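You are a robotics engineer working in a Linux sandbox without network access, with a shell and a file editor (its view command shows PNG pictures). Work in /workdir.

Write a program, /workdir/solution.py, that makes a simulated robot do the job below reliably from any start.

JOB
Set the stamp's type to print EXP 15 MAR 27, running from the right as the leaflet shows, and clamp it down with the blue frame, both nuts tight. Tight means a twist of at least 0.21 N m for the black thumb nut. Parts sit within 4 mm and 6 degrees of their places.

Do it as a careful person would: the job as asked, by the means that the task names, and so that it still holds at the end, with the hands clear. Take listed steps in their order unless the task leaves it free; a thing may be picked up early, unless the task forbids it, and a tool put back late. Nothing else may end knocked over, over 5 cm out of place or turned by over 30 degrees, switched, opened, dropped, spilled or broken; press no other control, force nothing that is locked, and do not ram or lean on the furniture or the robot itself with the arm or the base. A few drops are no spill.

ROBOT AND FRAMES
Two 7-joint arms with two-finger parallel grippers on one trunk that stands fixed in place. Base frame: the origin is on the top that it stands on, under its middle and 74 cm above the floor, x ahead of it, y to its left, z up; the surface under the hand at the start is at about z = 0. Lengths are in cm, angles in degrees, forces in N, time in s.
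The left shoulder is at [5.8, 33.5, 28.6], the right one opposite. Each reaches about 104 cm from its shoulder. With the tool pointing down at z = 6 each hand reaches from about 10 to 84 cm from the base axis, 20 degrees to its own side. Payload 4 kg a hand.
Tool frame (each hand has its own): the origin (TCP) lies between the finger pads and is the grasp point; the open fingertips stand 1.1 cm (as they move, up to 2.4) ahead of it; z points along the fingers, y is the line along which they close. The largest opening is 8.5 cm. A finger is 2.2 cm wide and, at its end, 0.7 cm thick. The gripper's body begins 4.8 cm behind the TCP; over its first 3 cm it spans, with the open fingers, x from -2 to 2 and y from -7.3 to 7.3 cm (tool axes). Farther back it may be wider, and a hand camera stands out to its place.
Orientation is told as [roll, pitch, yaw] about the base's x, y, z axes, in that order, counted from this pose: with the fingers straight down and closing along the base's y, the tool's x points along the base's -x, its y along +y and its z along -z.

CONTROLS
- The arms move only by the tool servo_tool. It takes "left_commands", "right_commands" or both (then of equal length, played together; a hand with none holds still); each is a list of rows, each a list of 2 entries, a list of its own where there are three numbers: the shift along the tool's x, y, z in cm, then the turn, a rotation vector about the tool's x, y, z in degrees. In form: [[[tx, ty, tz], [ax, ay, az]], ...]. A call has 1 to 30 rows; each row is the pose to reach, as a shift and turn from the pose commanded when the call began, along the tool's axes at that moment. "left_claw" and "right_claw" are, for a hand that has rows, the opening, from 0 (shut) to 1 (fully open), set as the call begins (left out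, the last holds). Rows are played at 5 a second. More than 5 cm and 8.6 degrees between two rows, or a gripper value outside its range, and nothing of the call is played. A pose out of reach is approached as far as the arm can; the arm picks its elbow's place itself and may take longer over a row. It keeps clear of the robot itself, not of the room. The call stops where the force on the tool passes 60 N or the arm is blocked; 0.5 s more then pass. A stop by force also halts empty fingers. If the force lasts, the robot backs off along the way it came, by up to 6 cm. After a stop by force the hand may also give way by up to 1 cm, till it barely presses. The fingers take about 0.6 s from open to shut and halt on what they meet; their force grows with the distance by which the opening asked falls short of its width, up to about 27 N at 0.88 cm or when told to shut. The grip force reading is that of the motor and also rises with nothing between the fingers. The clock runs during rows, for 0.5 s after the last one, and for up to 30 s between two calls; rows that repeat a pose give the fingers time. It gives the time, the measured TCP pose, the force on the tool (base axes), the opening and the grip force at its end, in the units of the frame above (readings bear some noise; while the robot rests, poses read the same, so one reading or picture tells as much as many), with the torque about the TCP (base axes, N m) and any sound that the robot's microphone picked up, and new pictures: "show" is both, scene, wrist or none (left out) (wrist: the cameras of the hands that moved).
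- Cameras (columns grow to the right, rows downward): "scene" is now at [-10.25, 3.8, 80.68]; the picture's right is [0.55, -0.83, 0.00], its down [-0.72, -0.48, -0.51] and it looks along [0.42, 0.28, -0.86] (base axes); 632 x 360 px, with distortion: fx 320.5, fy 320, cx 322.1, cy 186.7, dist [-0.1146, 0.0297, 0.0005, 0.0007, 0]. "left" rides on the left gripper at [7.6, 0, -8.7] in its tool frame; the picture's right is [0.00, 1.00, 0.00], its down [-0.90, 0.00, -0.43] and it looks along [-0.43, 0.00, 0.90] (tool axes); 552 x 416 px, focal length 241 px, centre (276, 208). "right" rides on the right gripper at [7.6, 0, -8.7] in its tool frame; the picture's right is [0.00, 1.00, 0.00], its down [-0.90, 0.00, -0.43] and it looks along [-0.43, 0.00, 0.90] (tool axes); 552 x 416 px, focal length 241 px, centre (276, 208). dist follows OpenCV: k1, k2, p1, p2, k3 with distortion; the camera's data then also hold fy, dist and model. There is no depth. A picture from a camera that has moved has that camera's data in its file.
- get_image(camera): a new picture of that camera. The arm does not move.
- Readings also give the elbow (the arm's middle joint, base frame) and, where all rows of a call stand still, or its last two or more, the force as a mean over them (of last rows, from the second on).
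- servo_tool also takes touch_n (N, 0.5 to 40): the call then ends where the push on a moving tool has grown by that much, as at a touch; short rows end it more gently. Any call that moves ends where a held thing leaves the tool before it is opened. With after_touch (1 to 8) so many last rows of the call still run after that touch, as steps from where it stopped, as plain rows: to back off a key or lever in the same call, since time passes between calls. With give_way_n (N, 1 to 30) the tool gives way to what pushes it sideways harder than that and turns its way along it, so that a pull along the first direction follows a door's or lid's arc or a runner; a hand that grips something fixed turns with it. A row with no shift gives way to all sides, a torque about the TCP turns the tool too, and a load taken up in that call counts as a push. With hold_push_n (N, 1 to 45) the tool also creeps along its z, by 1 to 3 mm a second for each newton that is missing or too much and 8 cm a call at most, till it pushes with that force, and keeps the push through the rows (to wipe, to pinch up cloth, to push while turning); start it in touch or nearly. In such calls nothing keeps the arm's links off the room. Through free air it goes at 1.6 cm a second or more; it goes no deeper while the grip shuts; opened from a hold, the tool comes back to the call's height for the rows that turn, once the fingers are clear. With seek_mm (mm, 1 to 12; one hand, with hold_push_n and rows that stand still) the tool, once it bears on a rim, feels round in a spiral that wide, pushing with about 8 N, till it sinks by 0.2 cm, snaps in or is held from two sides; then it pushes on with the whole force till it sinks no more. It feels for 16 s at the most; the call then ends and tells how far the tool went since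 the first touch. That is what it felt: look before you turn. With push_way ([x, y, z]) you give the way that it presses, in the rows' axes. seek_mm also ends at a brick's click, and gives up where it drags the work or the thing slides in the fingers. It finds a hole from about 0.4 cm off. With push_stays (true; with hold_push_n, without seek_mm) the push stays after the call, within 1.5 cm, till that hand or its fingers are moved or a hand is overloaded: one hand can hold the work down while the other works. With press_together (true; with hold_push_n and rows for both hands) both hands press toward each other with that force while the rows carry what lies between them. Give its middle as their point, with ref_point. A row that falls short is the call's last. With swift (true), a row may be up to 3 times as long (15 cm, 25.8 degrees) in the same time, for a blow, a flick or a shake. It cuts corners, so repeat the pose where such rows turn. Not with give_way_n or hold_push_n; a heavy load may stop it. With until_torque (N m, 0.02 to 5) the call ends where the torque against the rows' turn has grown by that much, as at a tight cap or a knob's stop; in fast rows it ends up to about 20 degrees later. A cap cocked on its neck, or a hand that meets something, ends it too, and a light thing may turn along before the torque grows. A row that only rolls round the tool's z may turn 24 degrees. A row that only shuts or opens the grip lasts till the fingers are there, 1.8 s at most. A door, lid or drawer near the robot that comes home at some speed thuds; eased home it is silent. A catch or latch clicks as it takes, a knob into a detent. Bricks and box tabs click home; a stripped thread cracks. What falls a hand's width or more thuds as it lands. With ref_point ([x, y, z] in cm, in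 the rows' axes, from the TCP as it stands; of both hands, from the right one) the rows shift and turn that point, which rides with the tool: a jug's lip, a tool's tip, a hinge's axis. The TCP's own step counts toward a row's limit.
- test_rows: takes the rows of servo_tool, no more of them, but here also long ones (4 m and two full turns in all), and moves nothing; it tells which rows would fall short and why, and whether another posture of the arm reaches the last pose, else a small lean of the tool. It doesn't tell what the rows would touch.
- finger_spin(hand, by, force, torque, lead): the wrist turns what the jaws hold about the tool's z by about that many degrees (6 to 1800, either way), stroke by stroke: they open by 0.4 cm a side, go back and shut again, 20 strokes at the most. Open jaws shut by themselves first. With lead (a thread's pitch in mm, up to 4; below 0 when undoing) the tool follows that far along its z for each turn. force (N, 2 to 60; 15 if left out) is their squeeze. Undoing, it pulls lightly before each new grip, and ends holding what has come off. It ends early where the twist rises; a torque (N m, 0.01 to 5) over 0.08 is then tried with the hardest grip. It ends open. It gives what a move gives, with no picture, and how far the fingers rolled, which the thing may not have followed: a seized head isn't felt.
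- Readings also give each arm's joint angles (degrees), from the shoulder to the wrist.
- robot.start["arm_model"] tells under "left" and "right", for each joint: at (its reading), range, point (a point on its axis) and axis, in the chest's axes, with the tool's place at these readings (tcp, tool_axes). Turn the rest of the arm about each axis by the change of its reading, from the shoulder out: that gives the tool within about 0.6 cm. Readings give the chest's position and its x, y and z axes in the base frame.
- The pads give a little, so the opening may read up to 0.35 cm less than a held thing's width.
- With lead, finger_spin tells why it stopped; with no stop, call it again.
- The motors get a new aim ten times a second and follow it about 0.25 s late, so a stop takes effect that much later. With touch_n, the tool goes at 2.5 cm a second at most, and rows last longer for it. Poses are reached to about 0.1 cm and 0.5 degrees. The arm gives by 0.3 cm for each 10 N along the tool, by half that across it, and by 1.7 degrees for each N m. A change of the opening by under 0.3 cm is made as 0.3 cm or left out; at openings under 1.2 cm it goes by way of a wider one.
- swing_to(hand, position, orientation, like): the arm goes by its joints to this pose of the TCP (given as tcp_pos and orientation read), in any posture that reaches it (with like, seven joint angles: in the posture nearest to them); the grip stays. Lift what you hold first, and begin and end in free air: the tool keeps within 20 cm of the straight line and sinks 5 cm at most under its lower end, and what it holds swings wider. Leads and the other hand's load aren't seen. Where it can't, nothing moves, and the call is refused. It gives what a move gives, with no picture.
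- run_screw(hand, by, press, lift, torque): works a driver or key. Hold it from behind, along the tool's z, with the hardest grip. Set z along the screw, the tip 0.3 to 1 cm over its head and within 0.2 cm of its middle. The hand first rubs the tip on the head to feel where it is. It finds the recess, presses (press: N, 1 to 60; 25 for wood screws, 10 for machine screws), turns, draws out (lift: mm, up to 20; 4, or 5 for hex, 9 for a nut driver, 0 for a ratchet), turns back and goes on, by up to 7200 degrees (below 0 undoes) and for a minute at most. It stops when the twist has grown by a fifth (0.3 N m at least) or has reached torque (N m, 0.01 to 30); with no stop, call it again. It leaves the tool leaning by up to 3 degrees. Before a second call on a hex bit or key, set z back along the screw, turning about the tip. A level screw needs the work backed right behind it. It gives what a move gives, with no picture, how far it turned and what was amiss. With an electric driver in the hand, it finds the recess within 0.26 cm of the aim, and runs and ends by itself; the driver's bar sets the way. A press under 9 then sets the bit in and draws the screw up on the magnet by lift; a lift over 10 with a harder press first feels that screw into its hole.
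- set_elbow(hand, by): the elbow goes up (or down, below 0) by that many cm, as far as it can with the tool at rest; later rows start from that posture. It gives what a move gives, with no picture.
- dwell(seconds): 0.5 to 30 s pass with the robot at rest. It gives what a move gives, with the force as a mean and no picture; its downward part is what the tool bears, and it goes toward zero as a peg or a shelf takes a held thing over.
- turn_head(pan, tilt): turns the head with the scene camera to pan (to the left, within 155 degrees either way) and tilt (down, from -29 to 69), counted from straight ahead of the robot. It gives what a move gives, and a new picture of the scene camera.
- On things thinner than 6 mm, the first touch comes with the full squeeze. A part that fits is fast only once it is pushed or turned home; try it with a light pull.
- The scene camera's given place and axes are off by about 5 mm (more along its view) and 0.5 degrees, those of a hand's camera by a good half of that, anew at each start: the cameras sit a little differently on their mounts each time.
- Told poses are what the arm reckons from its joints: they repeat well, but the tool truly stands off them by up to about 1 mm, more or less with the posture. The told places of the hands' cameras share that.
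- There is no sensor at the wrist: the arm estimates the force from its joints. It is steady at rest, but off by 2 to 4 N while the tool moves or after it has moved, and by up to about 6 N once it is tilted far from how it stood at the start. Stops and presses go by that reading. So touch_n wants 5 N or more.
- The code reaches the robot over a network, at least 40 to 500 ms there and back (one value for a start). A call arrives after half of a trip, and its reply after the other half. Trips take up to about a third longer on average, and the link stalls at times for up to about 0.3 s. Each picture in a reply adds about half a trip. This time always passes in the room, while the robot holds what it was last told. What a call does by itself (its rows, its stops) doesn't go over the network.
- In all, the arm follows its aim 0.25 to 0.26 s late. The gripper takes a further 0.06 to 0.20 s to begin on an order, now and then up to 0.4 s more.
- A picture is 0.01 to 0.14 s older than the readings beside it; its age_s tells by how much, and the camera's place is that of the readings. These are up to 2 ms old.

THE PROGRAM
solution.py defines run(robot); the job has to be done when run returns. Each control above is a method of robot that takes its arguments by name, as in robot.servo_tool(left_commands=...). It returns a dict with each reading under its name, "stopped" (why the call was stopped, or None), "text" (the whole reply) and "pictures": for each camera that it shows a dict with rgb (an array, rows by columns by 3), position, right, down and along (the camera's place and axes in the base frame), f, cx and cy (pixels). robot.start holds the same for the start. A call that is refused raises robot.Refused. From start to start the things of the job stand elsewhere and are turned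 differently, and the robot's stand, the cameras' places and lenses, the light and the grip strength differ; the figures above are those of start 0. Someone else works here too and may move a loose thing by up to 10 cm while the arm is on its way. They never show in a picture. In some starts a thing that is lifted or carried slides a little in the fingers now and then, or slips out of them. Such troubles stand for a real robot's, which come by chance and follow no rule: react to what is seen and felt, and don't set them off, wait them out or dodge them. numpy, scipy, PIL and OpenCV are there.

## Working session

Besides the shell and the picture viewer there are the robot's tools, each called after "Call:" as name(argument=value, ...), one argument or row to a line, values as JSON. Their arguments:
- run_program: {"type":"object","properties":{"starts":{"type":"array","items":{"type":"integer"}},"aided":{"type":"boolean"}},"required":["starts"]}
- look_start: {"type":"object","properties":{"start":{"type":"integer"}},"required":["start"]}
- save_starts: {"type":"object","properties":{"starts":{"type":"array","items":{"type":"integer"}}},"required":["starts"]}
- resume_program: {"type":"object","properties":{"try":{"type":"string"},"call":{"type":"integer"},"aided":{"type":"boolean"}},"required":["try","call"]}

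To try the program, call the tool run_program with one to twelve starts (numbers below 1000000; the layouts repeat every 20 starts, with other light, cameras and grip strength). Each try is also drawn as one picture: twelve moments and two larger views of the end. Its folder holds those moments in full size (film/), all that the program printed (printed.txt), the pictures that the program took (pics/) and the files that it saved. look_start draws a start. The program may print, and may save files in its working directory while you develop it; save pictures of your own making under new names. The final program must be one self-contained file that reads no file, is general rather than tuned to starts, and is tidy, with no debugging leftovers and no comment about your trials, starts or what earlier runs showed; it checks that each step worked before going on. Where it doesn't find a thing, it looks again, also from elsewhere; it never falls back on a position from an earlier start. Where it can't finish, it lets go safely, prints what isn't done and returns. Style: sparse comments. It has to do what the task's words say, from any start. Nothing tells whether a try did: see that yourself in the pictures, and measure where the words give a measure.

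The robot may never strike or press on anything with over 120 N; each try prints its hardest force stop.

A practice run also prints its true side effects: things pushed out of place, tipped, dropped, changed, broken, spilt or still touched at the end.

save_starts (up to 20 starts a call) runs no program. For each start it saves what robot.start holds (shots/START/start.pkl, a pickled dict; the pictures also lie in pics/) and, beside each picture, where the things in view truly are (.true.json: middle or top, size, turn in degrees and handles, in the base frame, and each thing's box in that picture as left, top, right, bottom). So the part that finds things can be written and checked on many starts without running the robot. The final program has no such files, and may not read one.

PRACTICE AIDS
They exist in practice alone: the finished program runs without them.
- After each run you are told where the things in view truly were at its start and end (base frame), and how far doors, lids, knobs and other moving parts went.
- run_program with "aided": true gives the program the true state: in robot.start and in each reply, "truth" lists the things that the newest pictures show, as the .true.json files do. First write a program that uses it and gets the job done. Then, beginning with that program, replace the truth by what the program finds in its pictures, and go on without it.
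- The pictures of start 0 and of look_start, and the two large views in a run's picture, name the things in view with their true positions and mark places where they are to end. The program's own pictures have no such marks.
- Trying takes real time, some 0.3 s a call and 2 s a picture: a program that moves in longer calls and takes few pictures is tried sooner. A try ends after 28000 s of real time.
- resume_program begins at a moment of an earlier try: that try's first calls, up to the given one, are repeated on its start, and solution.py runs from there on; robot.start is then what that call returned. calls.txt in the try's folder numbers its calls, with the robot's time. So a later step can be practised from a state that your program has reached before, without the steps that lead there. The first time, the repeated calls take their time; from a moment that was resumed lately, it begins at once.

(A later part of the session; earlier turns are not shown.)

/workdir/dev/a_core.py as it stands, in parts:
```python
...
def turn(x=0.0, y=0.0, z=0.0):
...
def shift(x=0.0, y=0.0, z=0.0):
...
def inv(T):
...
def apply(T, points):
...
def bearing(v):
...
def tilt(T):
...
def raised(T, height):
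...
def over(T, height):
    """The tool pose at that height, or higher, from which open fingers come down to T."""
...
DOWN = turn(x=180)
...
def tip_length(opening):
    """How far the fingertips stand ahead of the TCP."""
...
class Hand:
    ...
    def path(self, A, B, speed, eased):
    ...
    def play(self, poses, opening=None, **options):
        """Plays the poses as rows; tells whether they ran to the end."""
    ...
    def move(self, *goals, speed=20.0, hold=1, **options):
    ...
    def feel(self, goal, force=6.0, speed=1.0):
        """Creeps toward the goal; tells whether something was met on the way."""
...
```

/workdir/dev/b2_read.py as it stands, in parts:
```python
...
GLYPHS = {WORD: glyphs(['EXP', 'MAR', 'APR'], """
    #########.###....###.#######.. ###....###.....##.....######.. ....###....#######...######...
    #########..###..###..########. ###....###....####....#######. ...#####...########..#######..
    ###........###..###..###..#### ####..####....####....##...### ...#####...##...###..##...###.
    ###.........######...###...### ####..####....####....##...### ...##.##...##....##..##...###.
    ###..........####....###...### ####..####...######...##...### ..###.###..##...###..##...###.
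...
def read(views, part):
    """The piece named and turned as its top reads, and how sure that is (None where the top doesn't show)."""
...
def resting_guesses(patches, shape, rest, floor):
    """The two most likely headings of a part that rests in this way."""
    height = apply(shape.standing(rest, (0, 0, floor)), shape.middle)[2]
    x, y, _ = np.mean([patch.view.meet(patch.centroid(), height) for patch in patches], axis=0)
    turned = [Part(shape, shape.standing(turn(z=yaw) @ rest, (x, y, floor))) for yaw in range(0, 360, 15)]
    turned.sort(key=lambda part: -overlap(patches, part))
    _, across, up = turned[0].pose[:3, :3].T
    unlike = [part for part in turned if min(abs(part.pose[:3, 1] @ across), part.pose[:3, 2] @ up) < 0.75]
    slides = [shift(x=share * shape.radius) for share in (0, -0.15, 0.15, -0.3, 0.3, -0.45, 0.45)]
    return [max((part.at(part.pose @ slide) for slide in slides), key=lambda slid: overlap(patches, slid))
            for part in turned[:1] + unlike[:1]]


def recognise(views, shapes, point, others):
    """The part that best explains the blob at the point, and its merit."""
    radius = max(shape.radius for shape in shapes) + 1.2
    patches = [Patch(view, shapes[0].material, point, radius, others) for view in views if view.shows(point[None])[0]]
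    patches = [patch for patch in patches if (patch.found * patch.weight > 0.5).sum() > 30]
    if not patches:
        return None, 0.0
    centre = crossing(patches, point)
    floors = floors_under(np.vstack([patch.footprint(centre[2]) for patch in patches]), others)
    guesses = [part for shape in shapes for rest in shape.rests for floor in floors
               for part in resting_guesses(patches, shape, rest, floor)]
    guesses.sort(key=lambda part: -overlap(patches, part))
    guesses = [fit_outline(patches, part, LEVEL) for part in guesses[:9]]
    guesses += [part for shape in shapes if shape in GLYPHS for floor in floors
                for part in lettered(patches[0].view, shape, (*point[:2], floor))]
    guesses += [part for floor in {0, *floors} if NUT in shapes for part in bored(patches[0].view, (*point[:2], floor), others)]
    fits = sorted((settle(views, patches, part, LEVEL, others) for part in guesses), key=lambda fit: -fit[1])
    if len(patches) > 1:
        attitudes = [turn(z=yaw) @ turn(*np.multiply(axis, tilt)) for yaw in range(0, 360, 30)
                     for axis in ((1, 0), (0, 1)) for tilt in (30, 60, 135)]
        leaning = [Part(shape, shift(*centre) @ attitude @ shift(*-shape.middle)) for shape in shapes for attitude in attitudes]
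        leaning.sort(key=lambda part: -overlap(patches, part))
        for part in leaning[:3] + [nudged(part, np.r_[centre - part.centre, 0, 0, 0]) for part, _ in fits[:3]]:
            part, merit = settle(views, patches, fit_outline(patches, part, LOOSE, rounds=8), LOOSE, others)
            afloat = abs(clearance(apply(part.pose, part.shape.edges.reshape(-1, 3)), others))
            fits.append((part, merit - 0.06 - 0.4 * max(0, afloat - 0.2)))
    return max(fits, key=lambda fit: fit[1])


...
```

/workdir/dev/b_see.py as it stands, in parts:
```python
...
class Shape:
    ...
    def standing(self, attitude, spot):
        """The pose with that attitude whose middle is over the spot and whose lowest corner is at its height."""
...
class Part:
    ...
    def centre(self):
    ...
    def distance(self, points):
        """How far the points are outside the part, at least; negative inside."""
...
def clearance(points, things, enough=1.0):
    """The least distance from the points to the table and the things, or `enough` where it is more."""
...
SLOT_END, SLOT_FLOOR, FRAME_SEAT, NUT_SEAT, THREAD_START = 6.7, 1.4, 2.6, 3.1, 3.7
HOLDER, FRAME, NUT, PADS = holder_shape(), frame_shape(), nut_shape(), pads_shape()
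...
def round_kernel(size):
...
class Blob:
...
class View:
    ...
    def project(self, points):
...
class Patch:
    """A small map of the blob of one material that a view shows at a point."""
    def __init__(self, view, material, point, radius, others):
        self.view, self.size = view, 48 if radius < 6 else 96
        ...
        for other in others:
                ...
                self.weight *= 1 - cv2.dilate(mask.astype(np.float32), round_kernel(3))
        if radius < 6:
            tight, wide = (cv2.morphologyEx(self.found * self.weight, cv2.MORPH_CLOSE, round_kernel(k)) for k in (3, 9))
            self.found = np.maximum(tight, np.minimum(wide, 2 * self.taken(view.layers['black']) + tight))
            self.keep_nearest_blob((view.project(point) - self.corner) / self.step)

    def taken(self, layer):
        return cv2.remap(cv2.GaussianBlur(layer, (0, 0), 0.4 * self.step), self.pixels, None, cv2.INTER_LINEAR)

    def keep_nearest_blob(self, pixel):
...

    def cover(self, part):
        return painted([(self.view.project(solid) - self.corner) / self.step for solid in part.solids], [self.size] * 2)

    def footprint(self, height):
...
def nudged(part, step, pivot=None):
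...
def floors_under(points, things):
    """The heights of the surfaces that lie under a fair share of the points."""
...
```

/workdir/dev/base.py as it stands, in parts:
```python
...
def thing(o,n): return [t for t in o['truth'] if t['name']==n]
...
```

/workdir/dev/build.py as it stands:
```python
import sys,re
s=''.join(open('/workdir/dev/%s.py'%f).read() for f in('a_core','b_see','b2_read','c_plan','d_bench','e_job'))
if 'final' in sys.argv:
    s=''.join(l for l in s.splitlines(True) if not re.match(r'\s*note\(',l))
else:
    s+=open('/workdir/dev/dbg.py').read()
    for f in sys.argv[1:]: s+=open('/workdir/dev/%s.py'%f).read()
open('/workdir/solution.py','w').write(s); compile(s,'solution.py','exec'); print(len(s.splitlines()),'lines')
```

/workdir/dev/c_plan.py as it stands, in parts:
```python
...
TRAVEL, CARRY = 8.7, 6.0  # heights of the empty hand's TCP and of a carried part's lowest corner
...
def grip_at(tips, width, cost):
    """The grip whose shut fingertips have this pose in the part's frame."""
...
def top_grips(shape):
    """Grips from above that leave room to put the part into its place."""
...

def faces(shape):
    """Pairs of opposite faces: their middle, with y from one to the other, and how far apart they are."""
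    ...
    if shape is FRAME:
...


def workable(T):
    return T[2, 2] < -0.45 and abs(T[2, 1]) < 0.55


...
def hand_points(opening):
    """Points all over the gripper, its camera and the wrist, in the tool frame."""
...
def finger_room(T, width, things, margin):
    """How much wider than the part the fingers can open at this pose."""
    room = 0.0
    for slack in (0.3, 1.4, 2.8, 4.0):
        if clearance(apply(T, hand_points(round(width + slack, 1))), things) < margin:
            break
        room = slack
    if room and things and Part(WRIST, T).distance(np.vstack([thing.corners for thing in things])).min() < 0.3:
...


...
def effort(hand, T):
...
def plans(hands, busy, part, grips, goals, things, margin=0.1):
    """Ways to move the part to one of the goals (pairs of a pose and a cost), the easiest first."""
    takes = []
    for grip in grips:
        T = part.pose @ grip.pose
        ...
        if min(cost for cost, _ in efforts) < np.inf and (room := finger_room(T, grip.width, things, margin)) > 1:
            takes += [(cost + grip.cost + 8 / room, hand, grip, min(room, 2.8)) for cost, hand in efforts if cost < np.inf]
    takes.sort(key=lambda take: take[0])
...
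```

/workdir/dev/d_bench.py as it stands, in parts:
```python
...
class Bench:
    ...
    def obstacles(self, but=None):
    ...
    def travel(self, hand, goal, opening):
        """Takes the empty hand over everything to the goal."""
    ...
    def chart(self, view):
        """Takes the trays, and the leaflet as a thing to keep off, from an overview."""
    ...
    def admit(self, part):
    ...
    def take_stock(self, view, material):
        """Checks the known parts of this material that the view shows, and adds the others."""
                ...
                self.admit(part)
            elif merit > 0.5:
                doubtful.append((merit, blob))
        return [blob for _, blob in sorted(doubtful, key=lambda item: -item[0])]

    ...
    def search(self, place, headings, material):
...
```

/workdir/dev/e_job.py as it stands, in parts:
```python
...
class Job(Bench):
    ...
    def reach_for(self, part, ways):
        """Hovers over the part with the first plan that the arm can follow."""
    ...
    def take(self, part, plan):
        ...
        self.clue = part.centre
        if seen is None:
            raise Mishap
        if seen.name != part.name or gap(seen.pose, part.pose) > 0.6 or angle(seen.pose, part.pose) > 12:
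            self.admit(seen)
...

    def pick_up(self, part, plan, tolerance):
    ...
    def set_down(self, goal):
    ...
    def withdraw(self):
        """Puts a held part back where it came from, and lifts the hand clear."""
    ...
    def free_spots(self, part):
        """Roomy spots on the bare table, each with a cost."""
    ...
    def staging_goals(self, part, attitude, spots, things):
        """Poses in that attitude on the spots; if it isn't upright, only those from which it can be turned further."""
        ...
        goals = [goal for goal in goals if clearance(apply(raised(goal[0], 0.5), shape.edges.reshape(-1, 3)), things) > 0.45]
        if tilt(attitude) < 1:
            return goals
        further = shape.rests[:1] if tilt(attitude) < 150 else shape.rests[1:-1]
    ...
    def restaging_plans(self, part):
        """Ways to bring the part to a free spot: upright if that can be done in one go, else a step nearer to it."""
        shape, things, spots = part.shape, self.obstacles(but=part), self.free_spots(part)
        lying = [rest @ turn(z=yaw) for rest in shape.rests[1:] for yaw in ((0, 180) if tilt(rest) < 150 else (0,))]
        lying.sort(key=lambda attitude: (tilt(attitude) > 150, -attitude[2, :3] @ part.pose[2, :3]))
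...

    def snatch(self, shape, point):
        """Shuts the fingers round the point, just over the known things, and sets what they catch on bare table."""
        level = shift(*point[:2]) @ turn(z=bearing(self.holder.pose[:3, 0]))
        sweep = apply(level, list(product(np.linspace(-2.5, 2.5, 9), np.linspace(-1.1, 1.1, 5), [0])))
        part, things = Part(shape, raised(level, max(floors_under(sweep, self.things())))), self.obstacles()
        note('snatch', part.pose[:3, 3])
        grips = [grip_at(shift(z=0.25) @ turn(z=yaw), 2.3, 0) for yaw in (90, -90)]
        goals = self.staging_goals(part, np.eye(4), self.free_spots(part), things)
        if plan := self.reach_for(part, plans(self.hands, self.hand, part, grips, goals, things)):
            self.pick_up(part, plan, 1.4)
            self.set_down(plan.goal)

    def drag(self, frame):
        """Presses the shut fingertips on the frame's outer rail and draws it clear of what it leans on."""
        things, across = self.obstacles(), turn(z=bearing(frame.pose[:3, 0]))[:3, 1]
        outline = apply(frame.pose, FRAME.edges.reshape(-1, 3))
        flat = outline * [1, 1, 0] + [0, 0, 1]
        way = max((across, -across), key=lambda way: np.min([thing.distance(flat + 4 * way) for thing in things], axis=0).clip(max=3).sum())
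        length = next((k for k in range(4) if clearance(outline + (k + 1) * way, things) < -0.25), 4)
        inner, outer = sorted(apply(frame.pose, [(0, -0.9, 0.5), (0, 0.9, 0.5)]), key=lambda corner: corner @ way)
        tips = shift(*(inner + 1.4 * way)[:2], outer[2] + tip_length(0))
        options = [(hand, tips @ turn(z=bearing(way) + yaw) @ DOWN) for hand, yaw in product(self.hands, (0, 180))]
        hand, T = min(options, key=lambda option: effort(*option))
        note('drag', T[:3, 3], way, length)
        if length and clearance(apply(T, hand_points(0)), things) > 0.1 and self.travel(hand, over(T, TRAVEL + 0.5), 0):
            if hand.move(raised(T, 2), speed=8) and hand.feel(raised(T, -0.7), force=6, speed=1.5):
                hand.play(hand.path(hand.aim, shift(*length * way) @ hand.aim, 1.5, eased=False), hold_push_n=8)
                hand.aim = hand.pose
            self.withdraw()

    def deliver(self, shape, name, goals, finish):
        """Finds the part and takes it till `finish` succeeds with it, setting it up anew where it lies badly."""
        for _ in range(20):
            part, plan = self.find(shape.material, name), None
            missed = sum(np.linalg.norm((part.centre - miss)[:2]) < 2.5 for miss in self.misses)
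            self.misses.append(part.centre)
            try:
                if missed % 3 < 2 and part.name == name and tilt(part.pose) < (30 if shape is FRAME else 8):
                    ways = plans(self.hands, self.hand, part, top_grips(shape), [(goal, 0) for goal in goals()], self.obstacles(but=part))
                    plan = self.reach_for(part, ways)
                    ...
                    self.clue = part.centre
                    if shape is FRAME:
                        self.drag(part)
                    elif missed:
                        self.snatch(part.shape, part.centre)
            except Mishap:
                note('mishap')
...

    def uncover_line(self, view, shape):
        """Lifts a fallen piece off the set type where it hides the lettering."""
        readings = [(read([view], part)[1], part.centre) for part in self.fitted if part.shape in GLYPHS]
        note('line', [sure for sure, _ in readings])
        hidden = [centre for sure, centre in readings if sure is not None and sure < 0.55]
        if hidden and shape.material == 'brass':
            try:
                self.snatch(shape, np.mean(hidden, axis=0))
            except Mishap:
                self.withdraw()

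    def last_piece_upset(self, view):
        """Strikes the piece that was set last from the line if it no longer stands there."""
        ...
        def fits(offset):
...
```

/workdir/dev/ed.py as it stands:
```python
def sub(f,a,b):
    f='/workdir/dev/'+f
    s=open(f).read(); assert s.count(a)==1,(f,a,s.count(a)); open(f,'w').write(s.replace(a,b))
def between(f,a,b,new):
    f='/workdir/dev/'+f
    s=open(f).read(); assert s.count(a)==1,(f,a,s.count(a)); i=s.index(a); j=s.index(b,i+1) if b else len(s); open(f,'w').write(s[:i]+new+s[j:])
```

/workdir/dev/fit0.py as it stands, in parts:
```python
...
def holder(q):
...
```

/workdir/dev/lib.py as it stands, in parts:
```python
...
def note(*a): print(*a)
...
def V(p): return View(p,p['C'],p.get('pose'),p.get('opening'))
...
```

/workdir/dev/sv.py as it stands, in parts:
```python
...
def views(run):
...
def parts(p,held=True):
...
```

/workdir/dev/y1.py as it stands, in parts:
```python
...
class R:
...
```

```bash
cd /workdir/dev; python - <<'E'
from ed import *
f='b_see.py'
sub(f,'''            self.keep_nearest_blob((view.project(point) - self.corner) / self.step)
''','''            self.keep_nearest_blob((view.project(point) - self.corner) / self.step)
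        else:
            self.weight *= (np.linalg.norm(level - point, axis=1) < radius + 3).reshape(self.size, -1)
''')
f='c_plan.py'
between(f,'def faces(shape):','def workable','''def rescue_grips(frame):
    """The attitude that a leaning frame keeps between level fingers, and such grips on its width or on a rail."""
    roll = np.arctan2(frame.pose[2, 1], frame.pose[2, 2])
    attitude, slope = turn(x=np.degrees(roll)), abs(np.sin(roll))
    holds = [(x, -0.25 * np.sin(roll), 4 * np.cos(roll) + 0.5 * slope) for x in (0, -4, 4, -8, 8, -10.4, 10.4) if slope < 0.5]
    holds += [(x, y, 1.1) for x in (0, -5, 5) for y in (-1.45, 1.45) if slope < 0.09]
    return attitude, [grip_at(inv(attitude) @ shift(x, y, 0.12 - 2 * slope + 0.02 * abs(lean)) @ turn(y=lean) @ turn(z=flip),
                              width, abs(x) + abs(lean) + 4 * abs(y))
                      for (x, y, width), lean, flip in product(holds, range(-12, 13, 4), (0, 180))]


def faces(shape):
    """Pairs of opposite faces: their middle, with y from one to the other, and how far apart they are."""
    width, _, height = shape.size
    if shape is NUT:
        return [(shift(z=0.9) @ turn(z=yaw), 2.75) for yaw in (0, 45, 90, 135)] + [(shift(z=0.7) @ turn(x=90), 1.4)]
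    return [(shift(z=0.6 + height / 2), 1.6), (shift(z=0.6), 2.2),
            (shift(z=height / 2) @ turn(z=90), width), (shift(z=height / 2) @ turn(x=90), height)]


''')
sub(f,'''    room = 0.0
    for slack in (0.3, 1.4, 2.8, 4.0):
        if clearance(apply(T, hand_points(round(width + slack, 1))), things) < margin:
            break
''','''    room, way_down = 0.0, [over(T, T[2, 3] + height) for height in ((0, 1, 2, 3) if abs(T[2, 1]) > 0.1 else (0,))]
    for slack in (0.3, 1.4, 2.8, 4.0):
        if any(clearance(apply(pose, hand_points(round(width + slack, 1))), things) < margin for pose in way_down):
            break
''')
sub(f,'''hand, grip, min(room, 2.8)) for cost''','''hand, grip, min(room, widest)) for cost''')
sub(f,'''    takes = []
    for grip in grips:''','''    takes, widest = [], 1.4 if part.shape is FRAME else 2.8
    for grip in grips:''')
f='e_job.py'
sub(f,'''        if tilt(attitude) < 1:
            return goals''','''        if tilt(attitude) < 1 or shape is FRAME:
            return goals''')
sub(f,'''        lying = [rest @ turn(z=yaw) for rest''','''        if shape is FRAME:
            attitude, grips = rescue_grips(part)
            yield from plans(self.hands, self.hand, part, grips, self.staging_goals(part, attitude, spots, things), things)
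            return
        lying = [rest @ turn(z=yaw) for rest''')
sub(f,'''        if seen is None:
            return False
        self.admit(seen)''','''        if seen is None or (part.shape is FRAME and tilt(goal) > 1):
            return False
        self.admit(seen)''')
between(f,'    def snatch(self, shape, point):','    def deliver(','''    def snatch(self, shape, point):
        """Shuts the fingers round the point, just over the known things, and sets what they catch on bare table."""
        level = shift(*point[:2]) @ turn(z=bearing(self.holder.pose[:3, 0]))
        sweep = apply(level, list(product(np.linspace(-2.5, 2.5, 9), np.linspace(-1.1, 1.1, 5), [2.5])))
        part, things = Part(shape, raised(level, max(floors_under(sweep, self.things())))), self.obstacles()
        note('snatch', part.pose[:3, 3])
        grips = [grip_at(shift(z=0.45) @ turn(z=yaw), 4.4, 0) for yaw in (90, -90)]
        goals = self.staging_goals(part, np.eye(4), self.free_spots(part), things)
        if plan := self.reach_for(part, plans(self.hands, self.hand, part, grips, goals, things)):
            self.pick_up(part, plan, 3.5)
            self.set_down(plan.goal)

    def drag(self, frame):
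        """Presses the shut fingertips on the frame's lower rail and draws it to where the fingers get round it."""
        things, level = self.obstacles(), shift(*frame.centre[:2]) @ turn(z=bearing(frame.pose[:3, 0]))
        along, across, _ = level[:3, :3].T
        outline = apply(frame.pose, FRAME.edges.reshape(-1, 3))
        sides = apply(level, [[(x, -2, 1), (x, 2, 1)] for x in range(-10, 11, 2)])
        moves = [k * way for way, most in ((across, 4), (-across, 4), (along, 8), (-along, 8)) for k in range(1, most + 1)
                 if all(clearance(outline + step * way, things) > -0.25 for step in range(1, k + 1))]

        def gain(move):
            room = np.min([thing.distance(sides + move) for thing in things], axis=(0, 2)).clip(max=3.2)
            return room.max() + room.mean() - 0.03 * np.linalg.norm(move)

        outward = -np.copysign(1, frame.pose[2, 1]) * across
        upper, lower = sorted(apply(frame.pose, [(0, -0.9, 0.5), (0, 0.9, 0.5)]), key=lambda corner: corner @ outward)
        tips = shift(*(upper + 1.4 * outward)[:2], lower[2] + tip_length(0))
        options = [(hand, tips @ turn(z=bearing(outward) + yaw) @ DOWN) for hand, yaw in product(self.hands, (0, 180))]
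        hand, T = min(options, key=lambda option: effort(*option))
        moves = [move for move in moves if finger_room(shift(*move) @ T, 0, things, 0.1) and effort(hand, shift(*move) @ T) < np.inf]
        note('drag', T[:3, 3], moves and max(moves, key=gain))
        if moves and finger_room(T, 0, things, 0.1) and self.travel(hand, over(T, TRAVEL + 0.5), 0):
            if hand.move(raised(T, 2), speed=8) and hand.feel(raised(T, -0.7), force=6, speed=1.5):
                hand.play(hand.path(hand.aim, shift(*max(moves, key=gain)) @ hand.aim, 1.5, eased=False), hold_push_n=8)
                hand.aim = hand.pose
            self.withdraw()

''')
between(f,'    def uncover_line(','    def last_piece_upset','''    def uncover_line(self, view, shape):
        """Lifts a fallen piece off the set type where it hides the lettering."""
        pieces_set = [part for part in self.fitted if part.shape in GLYPHS and shape.material == 'brass']
        hidden = [max(0, 0.75 - (read([view], part)[1] or 1)) for part in pieces_set]
        note('line', hidden)
        if max(hidden, default=0) > 0.2:
            try:
                self.snatch(shape, np.average([part.centre for part in pieces_set], axis=0, weights=hidden))
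            except Mishap:
                self.withdraw()

''')
E
python build.py f_faults; cat lib.py | head -40; cat y4.py
```

```text
1921 lines
import numpy as np, itertools, os
def note(*a): print(*a)
for f in ('a_core','b_see','b2_read','c_plan','d_bench','e_job'):
    if os.path.exists('/workdir/dev/%s.py'%f): exec(open('/workdir/dev/%s.py'%f).read())
from dat import *
import dat
np.set_printoptions(precision=3,suppress=True,linewidth=170)
def V(p): return View(p,p['C'],p.get('pose'),p.get('opening'))
def TT(t): return shift(t['centre'][0],t['centre'][1],t['foot_top_z'][0])@turn(z=t['yaw'])
def overlay(v,items,sc=3,half=None,gam=.7):
    im=(255*(cv2.resize(v.rgb,None,fx=sc,fy=sc,interpolation=cv2.INTER_CUBIC).clip(0,255)/255)**gam).astype(np.uint8)
    for part in items:
        if not len(part.shape.edges): continue
        e=apply(part.pose,part.shape.edges); ok=~part.hides(e.mean(1),v.eye)
        for a,b in np.clip((v.project(e[ok])+.5)*sc-.5,-9999,9999): cv2.line(im,tuple(((a*.75+b*.25)*16).astype(int)),tuple(((a*.25+b*.75)*16).astype(int)),(0,255,0),1,cv2.LINE_AA,4)
    if half:
        c=(v.project(items[0].centre)*sc).astype(int); h=half*sc
        im=np.pad(im,((h,h),(h,h),(0,0)))[max(c[1],0):max(c[1],0)+2*h,max(c[0],0):max(c[0],0)+2*h].copy()
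    return im
def padcal(p,M):
    v=View(p,M); best=(0,None)
    for d in sorted(itertools.product((0,-.35,.35),repeat=3),key=lambda d:np.abs(d).sum()):
        G,q=fit_edges([v],Part(PADS,shift(*d)),(.3,)*6,(10,6,4,3,2,1.5),pivot=M[:3,3])
        if q>.6: G,q=fit_edges([v],Part(PADS,shift(*G.pose[:3,3])),(.3,)*6,(4,3,2,1.5,1.5),pivot=M[:3,3])
        if q>best[0]: best=(q,G.pose)
        if q>.78: break
    return inv(best[1])@M
def load(s):
    D=dat.load(s)
    for n in('left','right'):
        p=[p for p in D if p['cam']==n][0]; M=padcal(p,p['M'])
        for p in D:
            if p['cam']==n: p['C']=p['pose']@M
    return D
def shape_of(k):
    k=k.split()[0]
    return WORD if k in('expiry','march','april') else BLANK if k=='blank' else NUT if k.startswith('nut') else DIGIT
# offline: can every toppled part be brought upright?
from y1 import *
import collections
rng=np.random.default_rng(int(sys.argv[1])); res=collections.Counter(); tmax=0
for run,lay in(('018_start15',15),('018_start0',0),('018_start1',1),('018_start4',4)):
    D=views(run); j=Job(R(lay)); j.chart(V(D[2])); P=parts(D[8],False)
    j.trays={'brass':P[0],'blue':P[1]}; j.holder=P[2]; base=P[3:]; j.hand=j.hands[0]
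    for n in range(int(sys.argv[2])):
        sn=rng.choice(['WORD','DIGIT','BLANK','NUT']); shape=globals()[sn]; ri=rng.integers(1,len(shape.rests)); rest=shape.rests[ri]@turn(z=180*rng.integers(2))
        a=P[0].centre if sn!='NUT' else P[1].centre; j.loose=list(base)
        while 1:
            s=rng.random(); xy=a*(1-s)+P[2].centre*s+rng.normal(0,4,3)
            for z in(0,0.6):
                part=Part(shape,shape.standing(turn(z=rng.random()*360)@rest,(xy[0],xy[1],z)))
                pts=apply(part.pose,shape.edges.reshape(-1,3))
                if clearance(pts+[0,0,.05],j.obstacles())>0.0 and (z==0 or P[0 if sn!='NUT' else 1].distance(pts-[0,0,.05]).min()<0 and P[0 if sn!='NUT' else 1].distance(np.r_[xy[:2],.3][None])[0]<0): break
            else: continue
            break
        if sn=='NUT' and ri==1: part.pose=part.pose@turn(z=bearing(part.pose[2,:2]))
        first=part; steps=[]; j.staged=[]
        for k in range(5):
            j.loose=base+[part]; t=time.time(); plan=next(j.restaging_plans(part),None); tmax=max(tmax,time.time()-t)
            if plan is None: steps.append('X'); break
            j.staged.append(plan.goal); part=part.at(plan.goal); steps.append(round(tilt(plan.goal)))
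            if tilt(part.pose)<1: break
        res[(str(sn),int(ri),tuple(steps))]+=1
        if steps[-1]!=0: print(lay,sn,ri,first.centre,round(bearing(first.pose[:,2])),steps)
for k in sorted(res,key=str): print(k,res[k])
print(tmax)
```

```bash
cd /workdir/dev; cat y1.py; cat > z4.py <<'E'
from y1 import *
def fr(x,y,z,yaw,roll,pitch=0): return Part(FRAME,shift(x,y,z)@turn(z=yaw)@turn(y=pitch)@turn(x=roll)@shift(z=-.25),'frame')
def setup(run):
    D=views(run); s=int(run.split('start')[1]); j=Job(R(s%20)); j.chart(V(D[2])); j.hand=j.hands[0]; return D,j
if __name__=='__main__':
  for run in sys.argv[1:]:
    D,j=setup(run); seen=[]
    # frames as they were inspected
    import re
    L=open('/workdir/runs/%s/log.txt'%run).read().split('\n'); k=0; cases=[]
    for l in L:
        m=re.search(r'LOOK(\d+)',l)
        if m: k=int(m[1])
        m=re.search(r'inspect (\d) \(None \[(.*)\] (\S+) (\S+)\) (\S+)',l)
        if m and float(m[5])>.62 and any(t[0]=='FRAME' for t in D[min(k+1,len(D)-1)]['things'])+1 and sum(t[0] in('WORD','DIGIT','BLANK') and t[1][2,3]>1.2 for t in D[k]['things'])>=7:
            c=np.array(m[2].split(),float)
            if all(np.linalg.norm(c-o)>.4 for o in seen): seen.append(c); cases.append((k,int(m[1]),c))
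    for k,n,c in cases:
        P=parts(D[k],False); j.trays={'brass':P[0],'blue':P[1]}; j.holder=P[2]; j.fitted=P[3:10]; j.loose=[p for p in P[10:] if p.shape is not FRAME]
        part,merit=recognise([V(D[i]) for i in range(k-n+1,k+1)],[FRAME],c,j.things())
        if part is None: continue
        j.admit(part); t=time.time()
        goals=[(j.holder.pose @ shift(z=FRAME_SEAT + 0.6) @ turn(z=yaw),0) for yaw in (0, 180)]
        a=next(plans(j.hands,j.hand,part,top_grips(FRAME),goals,j.obstacles(but=part)),None) if tilt(part.pose)<30 else None
        b=next(j.restaging_plans(part),None)
        f=lambda p:p and (p.hand.name,apply(p.grip.pose,[0,0,tip_length(p.grip.width)]).round(2),round(p.grip.width,1),p.goal[:2,3].round(0))
        print(run,k,part.centre.round(1),'roll %.0f pitch %.0f'%(np.degrees(np.arcsin(part.pose[2,1])),np.degrees(np.arcsin(part.pose[2,0]))),'%.2f'%merit,'| direct',f(a),'| rescue',f(b),'%.1fs'%(time.time()-t))
        if not a and not b:
            j.loose.remove(part); j.travel=lambda *a:False; j.drag(part)
E
python z4.py 024_start83 024_start84 024_start95 024_start98 024_start88 024_start81 024_start82
```

```text
import sys,time
from sv import *
import pickle
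class R:
    def __init__(s,k): s.start=pickle.load(open('/workdir/shots/%d/start.pkl'%k,'rb'))
def job_at(run,k,layout):
    D=views(run); p=D[k]; j=Job(R(layout)); P=parts(p,False)
    j.trays={'brass':P[0],'blue':P[1]}; j.holder=P[2]; j.loose=P[3:]; j.hand=j.hands[0]
    return j,D
if __name__=='__main__':
    j,D=job_at('018_start15',int(sys.argv[1]),15)
    part=[p for p in j.loose if p.name is None][0]; print(part.centre,tilt(part.pose))
    things=j.obstacles(but=part)
    g=turning_grips(part,np.eye(4),things,0.1); print(len(g),'grips')
    for x in g: 
        T=part.pose@x.pose; print(x.width,round(x.cost,1),round(tilt(T@DOWN)),round(tilt(x.pose@DOWN)),[round(effort(h,T),1) for h in j.hands],[np.round(h.posture(T)) for h in j.hands][0])
    print(j.free_spots(part))
024_start83 34 [22.8  0.5  3.3] roll 36 pitch 10 1.04 | direct None | rescue None 0.1s
drag [21.995  0.305  5.326] [-3.77  -1.336 -0.   ]
024_start83 38 [20.  -0.3  2.3] roll -8 pitch -9 1.07 | direct ('left', array([0.  , 0.  , 0.23]), 4.0, array([25.,  6.])) | rescue ('right', array([ 4.  ,  0.06, -0.16]), np.float64(4.0), array([14.,  0.])) 1.1s
024_start83 44 [27.8  5.9  0.2] roll 0 pitch 0 0.95 | direct None | rescue None 0.6s
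drag [28.296  5.867  2.894] []
024_start83 64 [33.3  5.8  0.2] roll 0 pitch 0 0.34 | direct ('left', array([0.  , 0.  , 0.12]), 4.0, array([25.,  6.])) | rescue ('left', array([0.  , 0.  , 0.12]), np.float64(4.0), array([14.,  0.])) 1.8s
024_start84 37 [ 24.9 -18.3   0.9] roll -22 pitch 0 1.10 | direct None | rescue None 0.5s
drag [ 24.95  -17.595   3.168] [-7.975  0.634 -0.   ]
024_start84 53 [ 25.  -17.6   0.2] roll 0 pitch 0 1.13 | direct None | rescue ('left', array([5.  , 1.45, 0.12]), 1.1, array([30.,  0.])) 0.7s
024_start84 59 [ 25.1 -16.    0.2] roll 0 pitch 0 1.05 | direct None | rescue ('left', array([ 0.  , -1.45,  0.12]), 1.1, array([32.,  0.])) 0.9s
024_start84 63 [ 25.1 -17.    0.2] roll 0 pitch 0 1.00 | direct None | rescue ('left', array([10.4 ,  0.  ,  0.36]), np.float64(4.0), array([20.,  0.])) 0.6s
024_start84 73 [ 25.1 -15.4   0.2] roll 0 pitch 0 0.96 | direct None | rescue ('left', array([ 0.  , -1.45,  0.12]), 1.1, array([32.,  0.])) 1.0s
024_start95 89 [21.9 -8.6  0.8] roll -8 pitch -2 1.07 | direct None | rescue None 0.5s
drag [21.851 -8.012  3.305] [6.967 0.676 0.   ]
024_start98 32 [ 23.6 -16.    1. ] roll -23 pitch -0 1.13 | direct None | rescue None 0.5s
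drag [ 23.549 -16.638   3.245] [-7.979  0.579  0.   ]
024_start98 38 [ 23.6 -15.3   1.1] roll 25 pitch 0 1.12 | direct None | rescue None 0.5s
drag [ 23.542 -15.987   3.301] [-7.977  0.608 -0.   ]
024_start98 44 [ 23.6 -16.8   0.2] roll 0 pitch 0 1.16 | direct None | rescue ('left', array([-5.  , -1.45,  0.12]), 1.1, array([30.,  0.])) 0.7s
024_start88 109 [29.7 -7.2  0.9] roll -21 pitch -0 1.14 | direct None | rescue None 0.5s
drag [30.356 -7.189  3.233] [4.    0.032 0.   ]
024_start88 115 [30.8 -7.1  0.2] roll 0 pitch 0 1.17 | direct None | rescue ('left', array([ 0.  , -1.45,  0.12]), 1.1, array([14., -1.])) 0.8s
024_start88 119 [34.5 -7.4  0.2] roll 0 pitch 0 1.07 | direct ('left', array([0.  , 0.  , 0.12]), 4.0, array([25., -4.])) | rescue ('left', array([0.  , 0.  , 0.12]), np.float64(4.0), array([14., -1.])) 1.7s
024_start81 34 [ 27.4 -12.3   3.6] roll 2 pitch -11 1.12 | direct ('left', array([-4. ,  0. , -0.3]), 4.0, array([25., -4.])) | rescue ('left', array([ 4.  , -0.01,  0.03]), np.float64(4.0), array([36.,  0.])) 1.5s
024_start81 46 [29.1 -4.   1. ] roll 25 pitch -0 1.14 | direct None | rescue None 0.5s
drag [29.743 -3.958  3.296] [ 4.     0.002 -0.   ]
024_start81 62 [33.5 -3.9  0.2] roll 0 pitch 0 1.16 | direct ('left', array([0.  , 0.  , 0.12]), 4.0, array([25., -4.])) | rescue ('left', array([0.  , 0.  , 0.12]), np.float64(4.0), array([36.,  0.])) 1.6s
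024_start81 68 [36.3 -7.6  0.2] roll 0 pitch 0 1.15 | direct ('left', array([0.  , 0.  , 0.12]), 4.0, array([25., -4.])) | rescue ('left', array([0.  , 0.  , 0.12]), np.float64(4.0), array([36.,  0.])) 1.6s
024_start81 87 [24.1 -3.7  4.3] roll -55 pitch -0 1.09 | direct None | rescue None 0.1s
drag [22.996 -3.69   6.079] [0.003 8.    0.   ]
024_start81 110 [22.  -3.3  3.6] roll -44 pitch 9 0.52 | direct None | rescue None 0.1s
drag [21.088 -3.399  5.542] [-3.988  0.308  0.   ]
024_start81 114 [19.3 -3.7  1.1] roll -15 pitch 0 0.92 | direct ('left', array([-4.  ,  0.  ,  0.29]), 4.0, array([25., -4.])) | rescue None 0.5s
024_start82 32 [24.9  4.2  5. ] roll -1 pitch -0 1.08 | direct ('left', array([ 0. ,  0. , -0.3]), 4.0, array([25.,  6.])) | rescue ('left', array([0. , 0. , 0.1]), np.float64(4.0), array([14., -0.])) 2.2s
024_start82 38 [31.7  8.7  0.2] roll 0 pitch 0 1.13 | direct None | rescue ('left', array([ 0.  , -1.45,  0.12]), 1.1, array([14., -0.])) 1.0s
```

```bash
cd /workdir/dev; cat > z5.py <<'E'
from z4 import *
D,j=setup('024_start83'); ims=[]
for k,c in((42,(28.3,5.2,1.8)),(43,(28.3,5.2,1.8)),(45,(31.6,5.6,1.8)),(62,(30.8,8.9,1.8))):
    v=V(D[k]); P=parts(D[k],False); p=Patch(v,'blue',np.array(c),FRAME.radius+1.2,[t for t in P if t.shape is not FRAME])
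    a=cv2.resize(np.dstack([p.found*p.weight,p.found,p.weight]),(280,280),interpolation=0)*255
    b=cv2.resize(np.dstack([v.layers['blue']]*3),(372,280))*255
    ims.append(np.hstack([b,a])[:,:600])
cv2.imwrite('/tmp/v.png',np.vstack([np.hstack(ims[:2]),np.hstack(ims[2:])]))
E
python z5.py
```

```text
[ WARN:0@0.908] global loadsave.cpp:1063 imwrite_ Unsupported depth image for selected encoder is fallbacked to CV_8U.
```

View /tmp/v.png

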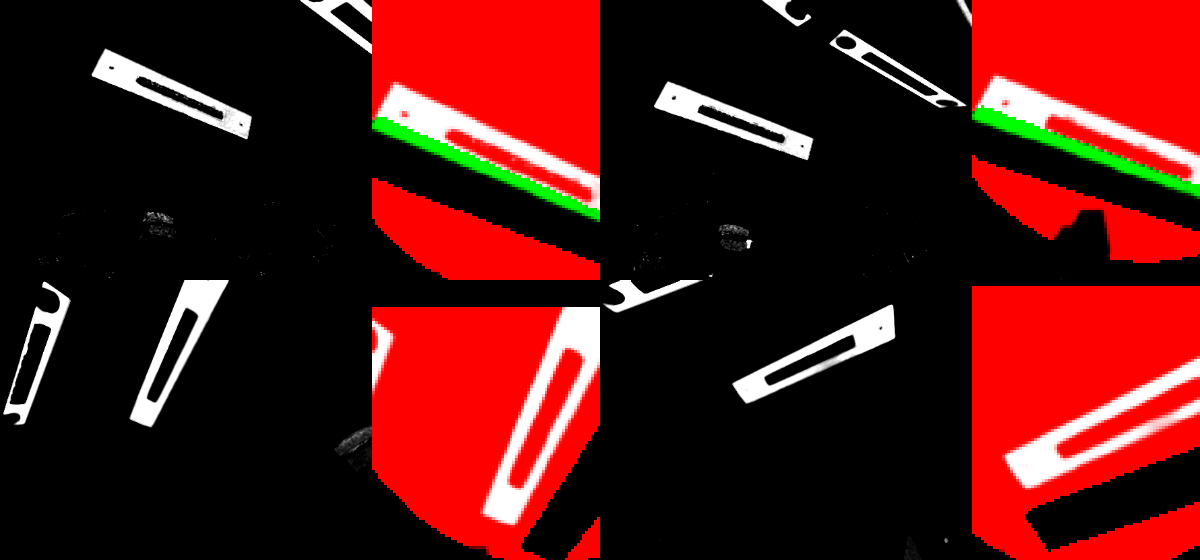

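```bash
cd /workdir/dev; python - <<'E'
from ed import *
f='b_see.py'
between(f,"        if radius < 6:\n            tight, wide","    def cover(self, part):",'''        middle = (view.project(point) - self.corner) / self.step
        if radius < 6:
            tight, wide = (cv2.morphologyEx(self.found * self.weight, cv2.MORPH_CLOSE, round_kernel(k)) for k in (3, 9))
            self.found = np.maximum(tight, np.minimum(wide, 2 * self.taken(view.layers['black']) + tight))
            self.found *= self.nearest_blob(cv2.morphologyEx(self.found * self.weight, cv2.MORPH_OPEN, round_kernel(3)), middle)
        else:
            # A long part may show in several blobs, so the farther ones count neither for nor against it.
            self.weight = np.maximum(self.weight, self.found * self.taken(view.clear))
            self.weight *= 1 - self.found * (1 - self.nearest_blob(self.found * self.weight, middle))

    def taken(self, layer):
        return cv2.remap(cv2.GaussianBlur(layer, (0, 0), 0.4 * self.step), self.pixels, None, cv2.INTER_LINEAR)

    @staticmethod
    def nearest_blob(shares, pixel):
        count, labels, stats, middles = cv2.connectedComponentsWithStats((shares > 0.5).astype(np.uint8))
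        if count < 2:
            return 1
        nearest = 1 + np.argmin(np.linalg.norm(middles[1:] - pixel, axis=1) - np.sqrt(stats[1:, 4]))
        return cv2.dilate((labels == nearest).astype(np.uint8), round_kernel(5))

''')
f='b2_read.py'
sub(f,'''    turned = [Part(shape, shape.standing(turn(z=yaw) @ rest, (x, y, floor))) for yaw in range(0, 360, 15)]
''','''    lengthwise = bearing(Blob(patches[0].footprint(height)).pose[:, 0])
    turned = [Part(shape, shape.standing(turn(z=lengthwise + yaw) @ rest, (x, y, floor))) for yaw in range(0, 360, 15)]
''')
sub(f,'''        for part in leaning[:3] + [nudged(part, np.r_[centre - part.centre, 0, 0, 0]) for part, _ in fits[:3]]:
''','''        rolls = [(fits[0][0], 35), (fits[0][0], -35)] + [(part, 0) for part, _ in fits[:3]]
        for part in leaning[:3] + [nudged(part, np.r_[centre - part.centre, roll * part.pose[:3, 0]]) for part, roll in rolls]:
''')
f='e_job.py'
sub(f,'''        moves = [move for move in moves if finger_room(shift(*move) @ T, 0, things, 0.1) and effort(hand, shift(*move) @ T) < np.inf]
''','''        moves = [move for move in moves if finger_room(shift(*move) @ T, 0, things, 0.1) and effort(hand, shift(*move) @ T) < np.inf]
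        moves = [move for move in moves if abs(move @ across) > 2.5] or moves
''')
E
cat > z6.py <<'E'
# frame recognition on every inspect / blob of the fault runs, against the truth
from z4 import *
import re
bad=n=0
for d in sorted(glob.glob('/workdir/runs/02[3-9]_*')):
    run=d.split('/')[-1]; L=open(d+'/log.txt').read().split('\n')
    if not any('SLIP frame' in l for l in L): continue
    D=views(run); k=0; on=False; blob=None; seen=[]; out=[]
    for l in L:
        if 'SLIP frame' in l: on=True
        if 'STEP' in l: on=False
        m=re.search(r'LOOK(\d+)',l)
        if m: k=int(m[1])
        m=re.search(r'\* blob \[(.*?)\]',l)
        if m and on: blob=np.array(m[1].split(),float); ks=[k]
        elif on and '* inspect' in l: ks=list(range(k-int(l.split()[2])+1,k+1))
        else: continue
        if not ks: continue
        t=D[k]['truth']['clamp frame']; key=(tuple(np.round(t['centre'])),len(ks))
        if seen.count(key)>1: continue
        seen.append(key); P=[p for p in parts(D[k],False) if p.shape is not FRAME]
        part,merit=recognise([V(D[i]) for i in ks],[FRAME],blob,P)
        if part is None: out.append('none'); continue
        e=np.linalg.norm(part.centre-t['centre']); et=abs(min(tilt(part.pose),180-tilt(part.pose))-min(t['tilt'],180-t['tilt']))
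        if len(ks)==1: out.append('(%.2f)'%merit)
        else:
            n+=1; b=e>.3 or et>5; bad+=b; out.append('%.2f'%merit+(' BAD k%d e%.1f t%.0f/%.0f'%(k,e,et,t['tilt']) if b else ''))
    print(run,*out)
print(bad,n)
E
time python z6.py
```

```text
023_start61 (1.15)
023_start62 (1.02) (0.52) 1.06 (0.72) 1.05
023_start63 (0.69) (0.74) 0.77 BAD k40 e1.3 t42/42 1.00
023_start69 (0.98) (1.02) (1.19)
024_start81 (0.99) 1.11 (0.95) 1.09 (1.04) 1.11 (1.11) 1.13 (1.10) 1.13 (1.22) 1.16 (1.21) 1.15 (0.43) (0.46) 1.08 (0.37) (0.36) 0.93 0.96 (0.92) 0.95
024_start82 (0.88) 1.07 (1.20) 1.15
024_start83 (0.86) 1.04 (1.05) 1.11 (1.03) 1.08 (1.18) (1.17) 1.11 1.12 (1.13) (1.16) 1.10 1.10 (1.15) (1.16) 1.16 1.15
024_start84 (1.11) 1.09 (1.10) 1.10 (1.17) 1.11 (1.07) 1.04 (1.05) 0.99 (1.05) 0.98 (1.01) 0.95
024_start88 (1.08) 1.14 (1.18) 1.15 (1.20) 1.08
024_start95 (0.98) 1.04 (1.00) 1.05
024_start98 (1.08) 1.12 (1.04) 1.12 (1.17) 1.15 (1.13) 1.14
1 42
real	1m4.612s
user	1m4.574s
sys	0m0.248s
```

```bash
cd /workdir/dev; python - <<'E'
from ed import *
sub('d_bench.py',"            elif merit > 0.5:\n","            elif merit > (0.25 if material == 'blue' else 0.5):\n")
E
cat z3.py | head -24; cat > z7.py <<'E'
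# type recognition on the first tray view of each run
from z4 import *
import lib
res=[]
lib.note=lambda *a:None
for d in sorted(glob.glob('/workdir/runs/02[2-9]_*'))[int(sys.argv[1])::2]:
    run=d.split('/')[-1]; L=open(d+'/log.txt').read().split('\n'); import re
    k=[int(m[1]) for l in L[:next(i for i,l in enumerate(L) if '* blob' in l)] for m in [re.search(r'LOOK(\d+)',l)] if m][-1]
    D,j=setup(run); P=parts(D[k+1],False); j.trays={'brass':P[0],'blue':P[1]}; j.holder=P[2]
    dbt=j.take_stock(V(D[k]),'brass'); T=D[k]['truth']
    N={'EXP':'expiry','blank':'blank','1':'one','5':'five','MAR':'march','2':'two','7':'seven','APR':'april','4':'four','8':'eight'}
    e=[np.linalg.norm(p.centre[:2]-T[N[p.name]+' type']['centre'][:2]) for p in j.loose if N[p.name]+' type' in T]
    print(run,len(j.loose),len(dbt),'%.2f'%max(e),end=' | ')
E
(python z7.py 0 > /tmp/a0 & python z7.py 1 > /tmp/a1; wait); cat /tmp/a0 /tmp/a1
```

```text
# frame confirm / seated scores over logged views
from sv import *
import lib
last=[None]
def note(*a): last[0]=a
lib.note=note
for pre in sys.argv[1:]:
  for d in sorted(glob.glob('/workdir/runs/%s*'%pre)):
    D=views(d.split('/')[-1]); out=[]
    for k,p in enumerate(D):
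        if p.get('pose') is None or p['held']: continue
        P=parts(p); F=[q for q in P if q.shape is FRAME]
        if not F: continue
        H=P[2]; v=None; j=Job.__new__(Job); j.trays={0:P[0],1:P[1]}; j.holder=H
        j.fitted=[q for q in P[3:] if H.distance(q.centre[None])[0]<1.5]; j.loose=[q for q in P[3:] if q not in j.fitted]
        near=np.linalg.norm((p['pose'][:3,3]-F[0].centre)[:2])<5
        if not near: continue
        v=V(p)
        if F[0] in j.loose: j.confirm(v,F[0]); out.append('%d:c%.2f'%(k,last[0][-1]))
        elif len(j.fitted)>7:
            j.measure_holder(v); ok=j.frame_seated(v); a=last[0][1]; out.append('%d:s%.2f/%.2f'%(k,a[0],a[1:].max()))
    print(d[-11:],*out)
022_start40 10 0 0.09 | 022_start44 10 0 0.12 | 022_start55 10 0 0.19 | 022_start57 10 0 0.12 | 023_start61 9 1 0.11 | 023_start63 9 1 0.14 | 023_start67 10 0 0.23 | 023_start69 9 1 0.11 | 024_start81 10 0 0.21 | 024_start83 10 0 0.11 | 024_start88 10 0 0.07 | 024_start95 10 0 0.08 | 022_start41 9 0 0.17 | 022_start45 10 0 0.10 | 022_start56 10 0 0.14 | 022_start59 9 0 0.10 | 023_start62 10 0 0.11 | 023_start66 10 0 0.07 | 023_start68 10 0 0.10 | 023_start70 10 0 0.04 | 024_start82 10 0 0.12 | 024_start84 9 0 0.08 | 024_start90 10 0 0.06 | 024_start98 10 0 0.05 | 
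```

```bash
cd /workdir/dev; (python z3.py 022 > /tmp/a0 & python z3.py 024_start8[128] 023_start6[1679] > /tmp/a1; wait); cat /tmp/a0 /tmp/a1 | cut -c1-260; python z4.py 024_start83 024_start81 | cut -c1-110 | grep -A1 "rescue None"
```

```text
022_start40 29:c1.22 31:s0.89/0.83 47:s0.84/0.80
022_start41 30:c1.21 32:s0.92/0.87 44:s0.87/0.83
022_start44 27:c1.18 29:s0.89/0.80 41:s0.88/0.80
022_start45 31:c1.21 33:s0.91/0.85 43:s0.73/0.70 54:s0.87/0.83
022_start55 31:c1.17 33:s0.85/0.77 45:s0.87/0.80
022_start56 27:c1.19 29:s0.85/0.77 43:s0.80/0.73
022_start57 27:c1.20 29:s0.91/0.86 41:s0.87/0.83
022_start59 27:c1.21 29:s0.93/0.87 41:s0.88/0.84
024_start81 29:c1.20 35:s0.91/0.88 41:s0.84/0.85 63:c1.22 69:c1.22 115:c1.22 117:s0.91/0.87 129:s0.87/0.84
024_start82 27:c1.20 33:c1.17 41:c1.21 43:s0.92/0.86 55:s0.89/0.84
024_start88 104:c1.21 120:c1.20 122:s0.88/0.83 138:s0.88/0.83
023_start61 34:c1.21 36:c1.21 38:s0.92/0.87 41:s0.92/0.87 55:s0.87/0.84
023_start66 54:c1.18 56:s0.90/0.85 68:s0.85/0.81
023_start67 27:c1.20 34:c1.19 36:s0.88/0.84 41:s0.01/0.03 44:s0.91/0.87 49:s0.11/0.11 52:s0.89/0.84 60:s0.83/0.79 62:s0.87/0.84 63:s0.87/0.84
023_start69 57:c1.17 60:s0.79/0.83 63:s0.87/0.88 66:c1.20 68:s0.91/0.86 80:s0.87/0.83
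024_start83 34 [22.8  0.5  3.3] roll -36 pitch -10 1.04 | direct None | rescue None 0.1s
drag [21.995  0.305  5.327] [-3.77  -1.336  0.   ]
--
024_start83 44 [28.4  5.8  1.6] roll -47 pitch -0 1.08 | direct None | rescue None 0.1s
drag [29.354  5.83   3.538] [ 4.    -0.011  0.   ]
--
024_start81 46 [29.1 -4.   1. ] roll -25 pitch 0 1.12 | direct None | rescue None 0.5s
drag [29.742 -3.951  3.288] [4.    0.003 0.   ]
--
024_start81 87 [24.1 -3.7  4.3] roll -55 pitch -0 1.09 | direct None | rescue None 0.1s
drag [22.996 -3.689  6.08 ] [-4.     0.002  0.   ]
024_start81 110 [22.8 -3.7  4.6] roll -88 pitch 0 0.88 | direct None | rescue None 0.1s
drag [21.21  -3.7    6.086] [-4.     0.019  0.   ]
```

```bash
cd /workdir/dev; cat > faults.txt <<'E'
{183:[('frame','drop',0.75,(0,0),(0,0,0)),('frame','drop',1.0,(0,-3.5),(0,0,0)),('nut','drop',0.8,(0,0),(25,0,0))],
 184:[('frame','drop',0.45,(0,0),(0,0,0)),('frame','drop',1.0,(0,3),(0,0,0))],
 185:[('frame','drop',0.6,(0,0),(0,0,0)),('nut','drop',0.7,(0,0),(0,20,0))],
 190:[('MAR','drop',1.0,(4,0),(0,0,0)),('nut','drop',0.8,(0,0),(25,0,0)),('nut','drop',1.0,(-3,0),(0,0,0))],
 195:[('frame','drop',0.7,(0,0),(0,0,0)),('nut','drop',0.6,(0,0),(0,0,0))],
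 198:[('frame','drop',0.8,(0,0),(0,0,0)),('frame','drop',1.0,(-2,0),(0,0,0))],
 180:[('2','drop',1.0,(3,0),(0,0,0)),('frame','drop',0.3,(0,0),(0,0,0)),('frame','drop',0.85,(0,0),(0,0,0))],
 196:[('frame','drop',0.5,(0,0),(0,0,0)),('nut','drop',0.9,(0,0),(0,0,0)),('nut','drop',0.93,(0,0),(0,15,0))]}
E
python mkf.py; python build.py f_faults
```

```text
1928 lines
```

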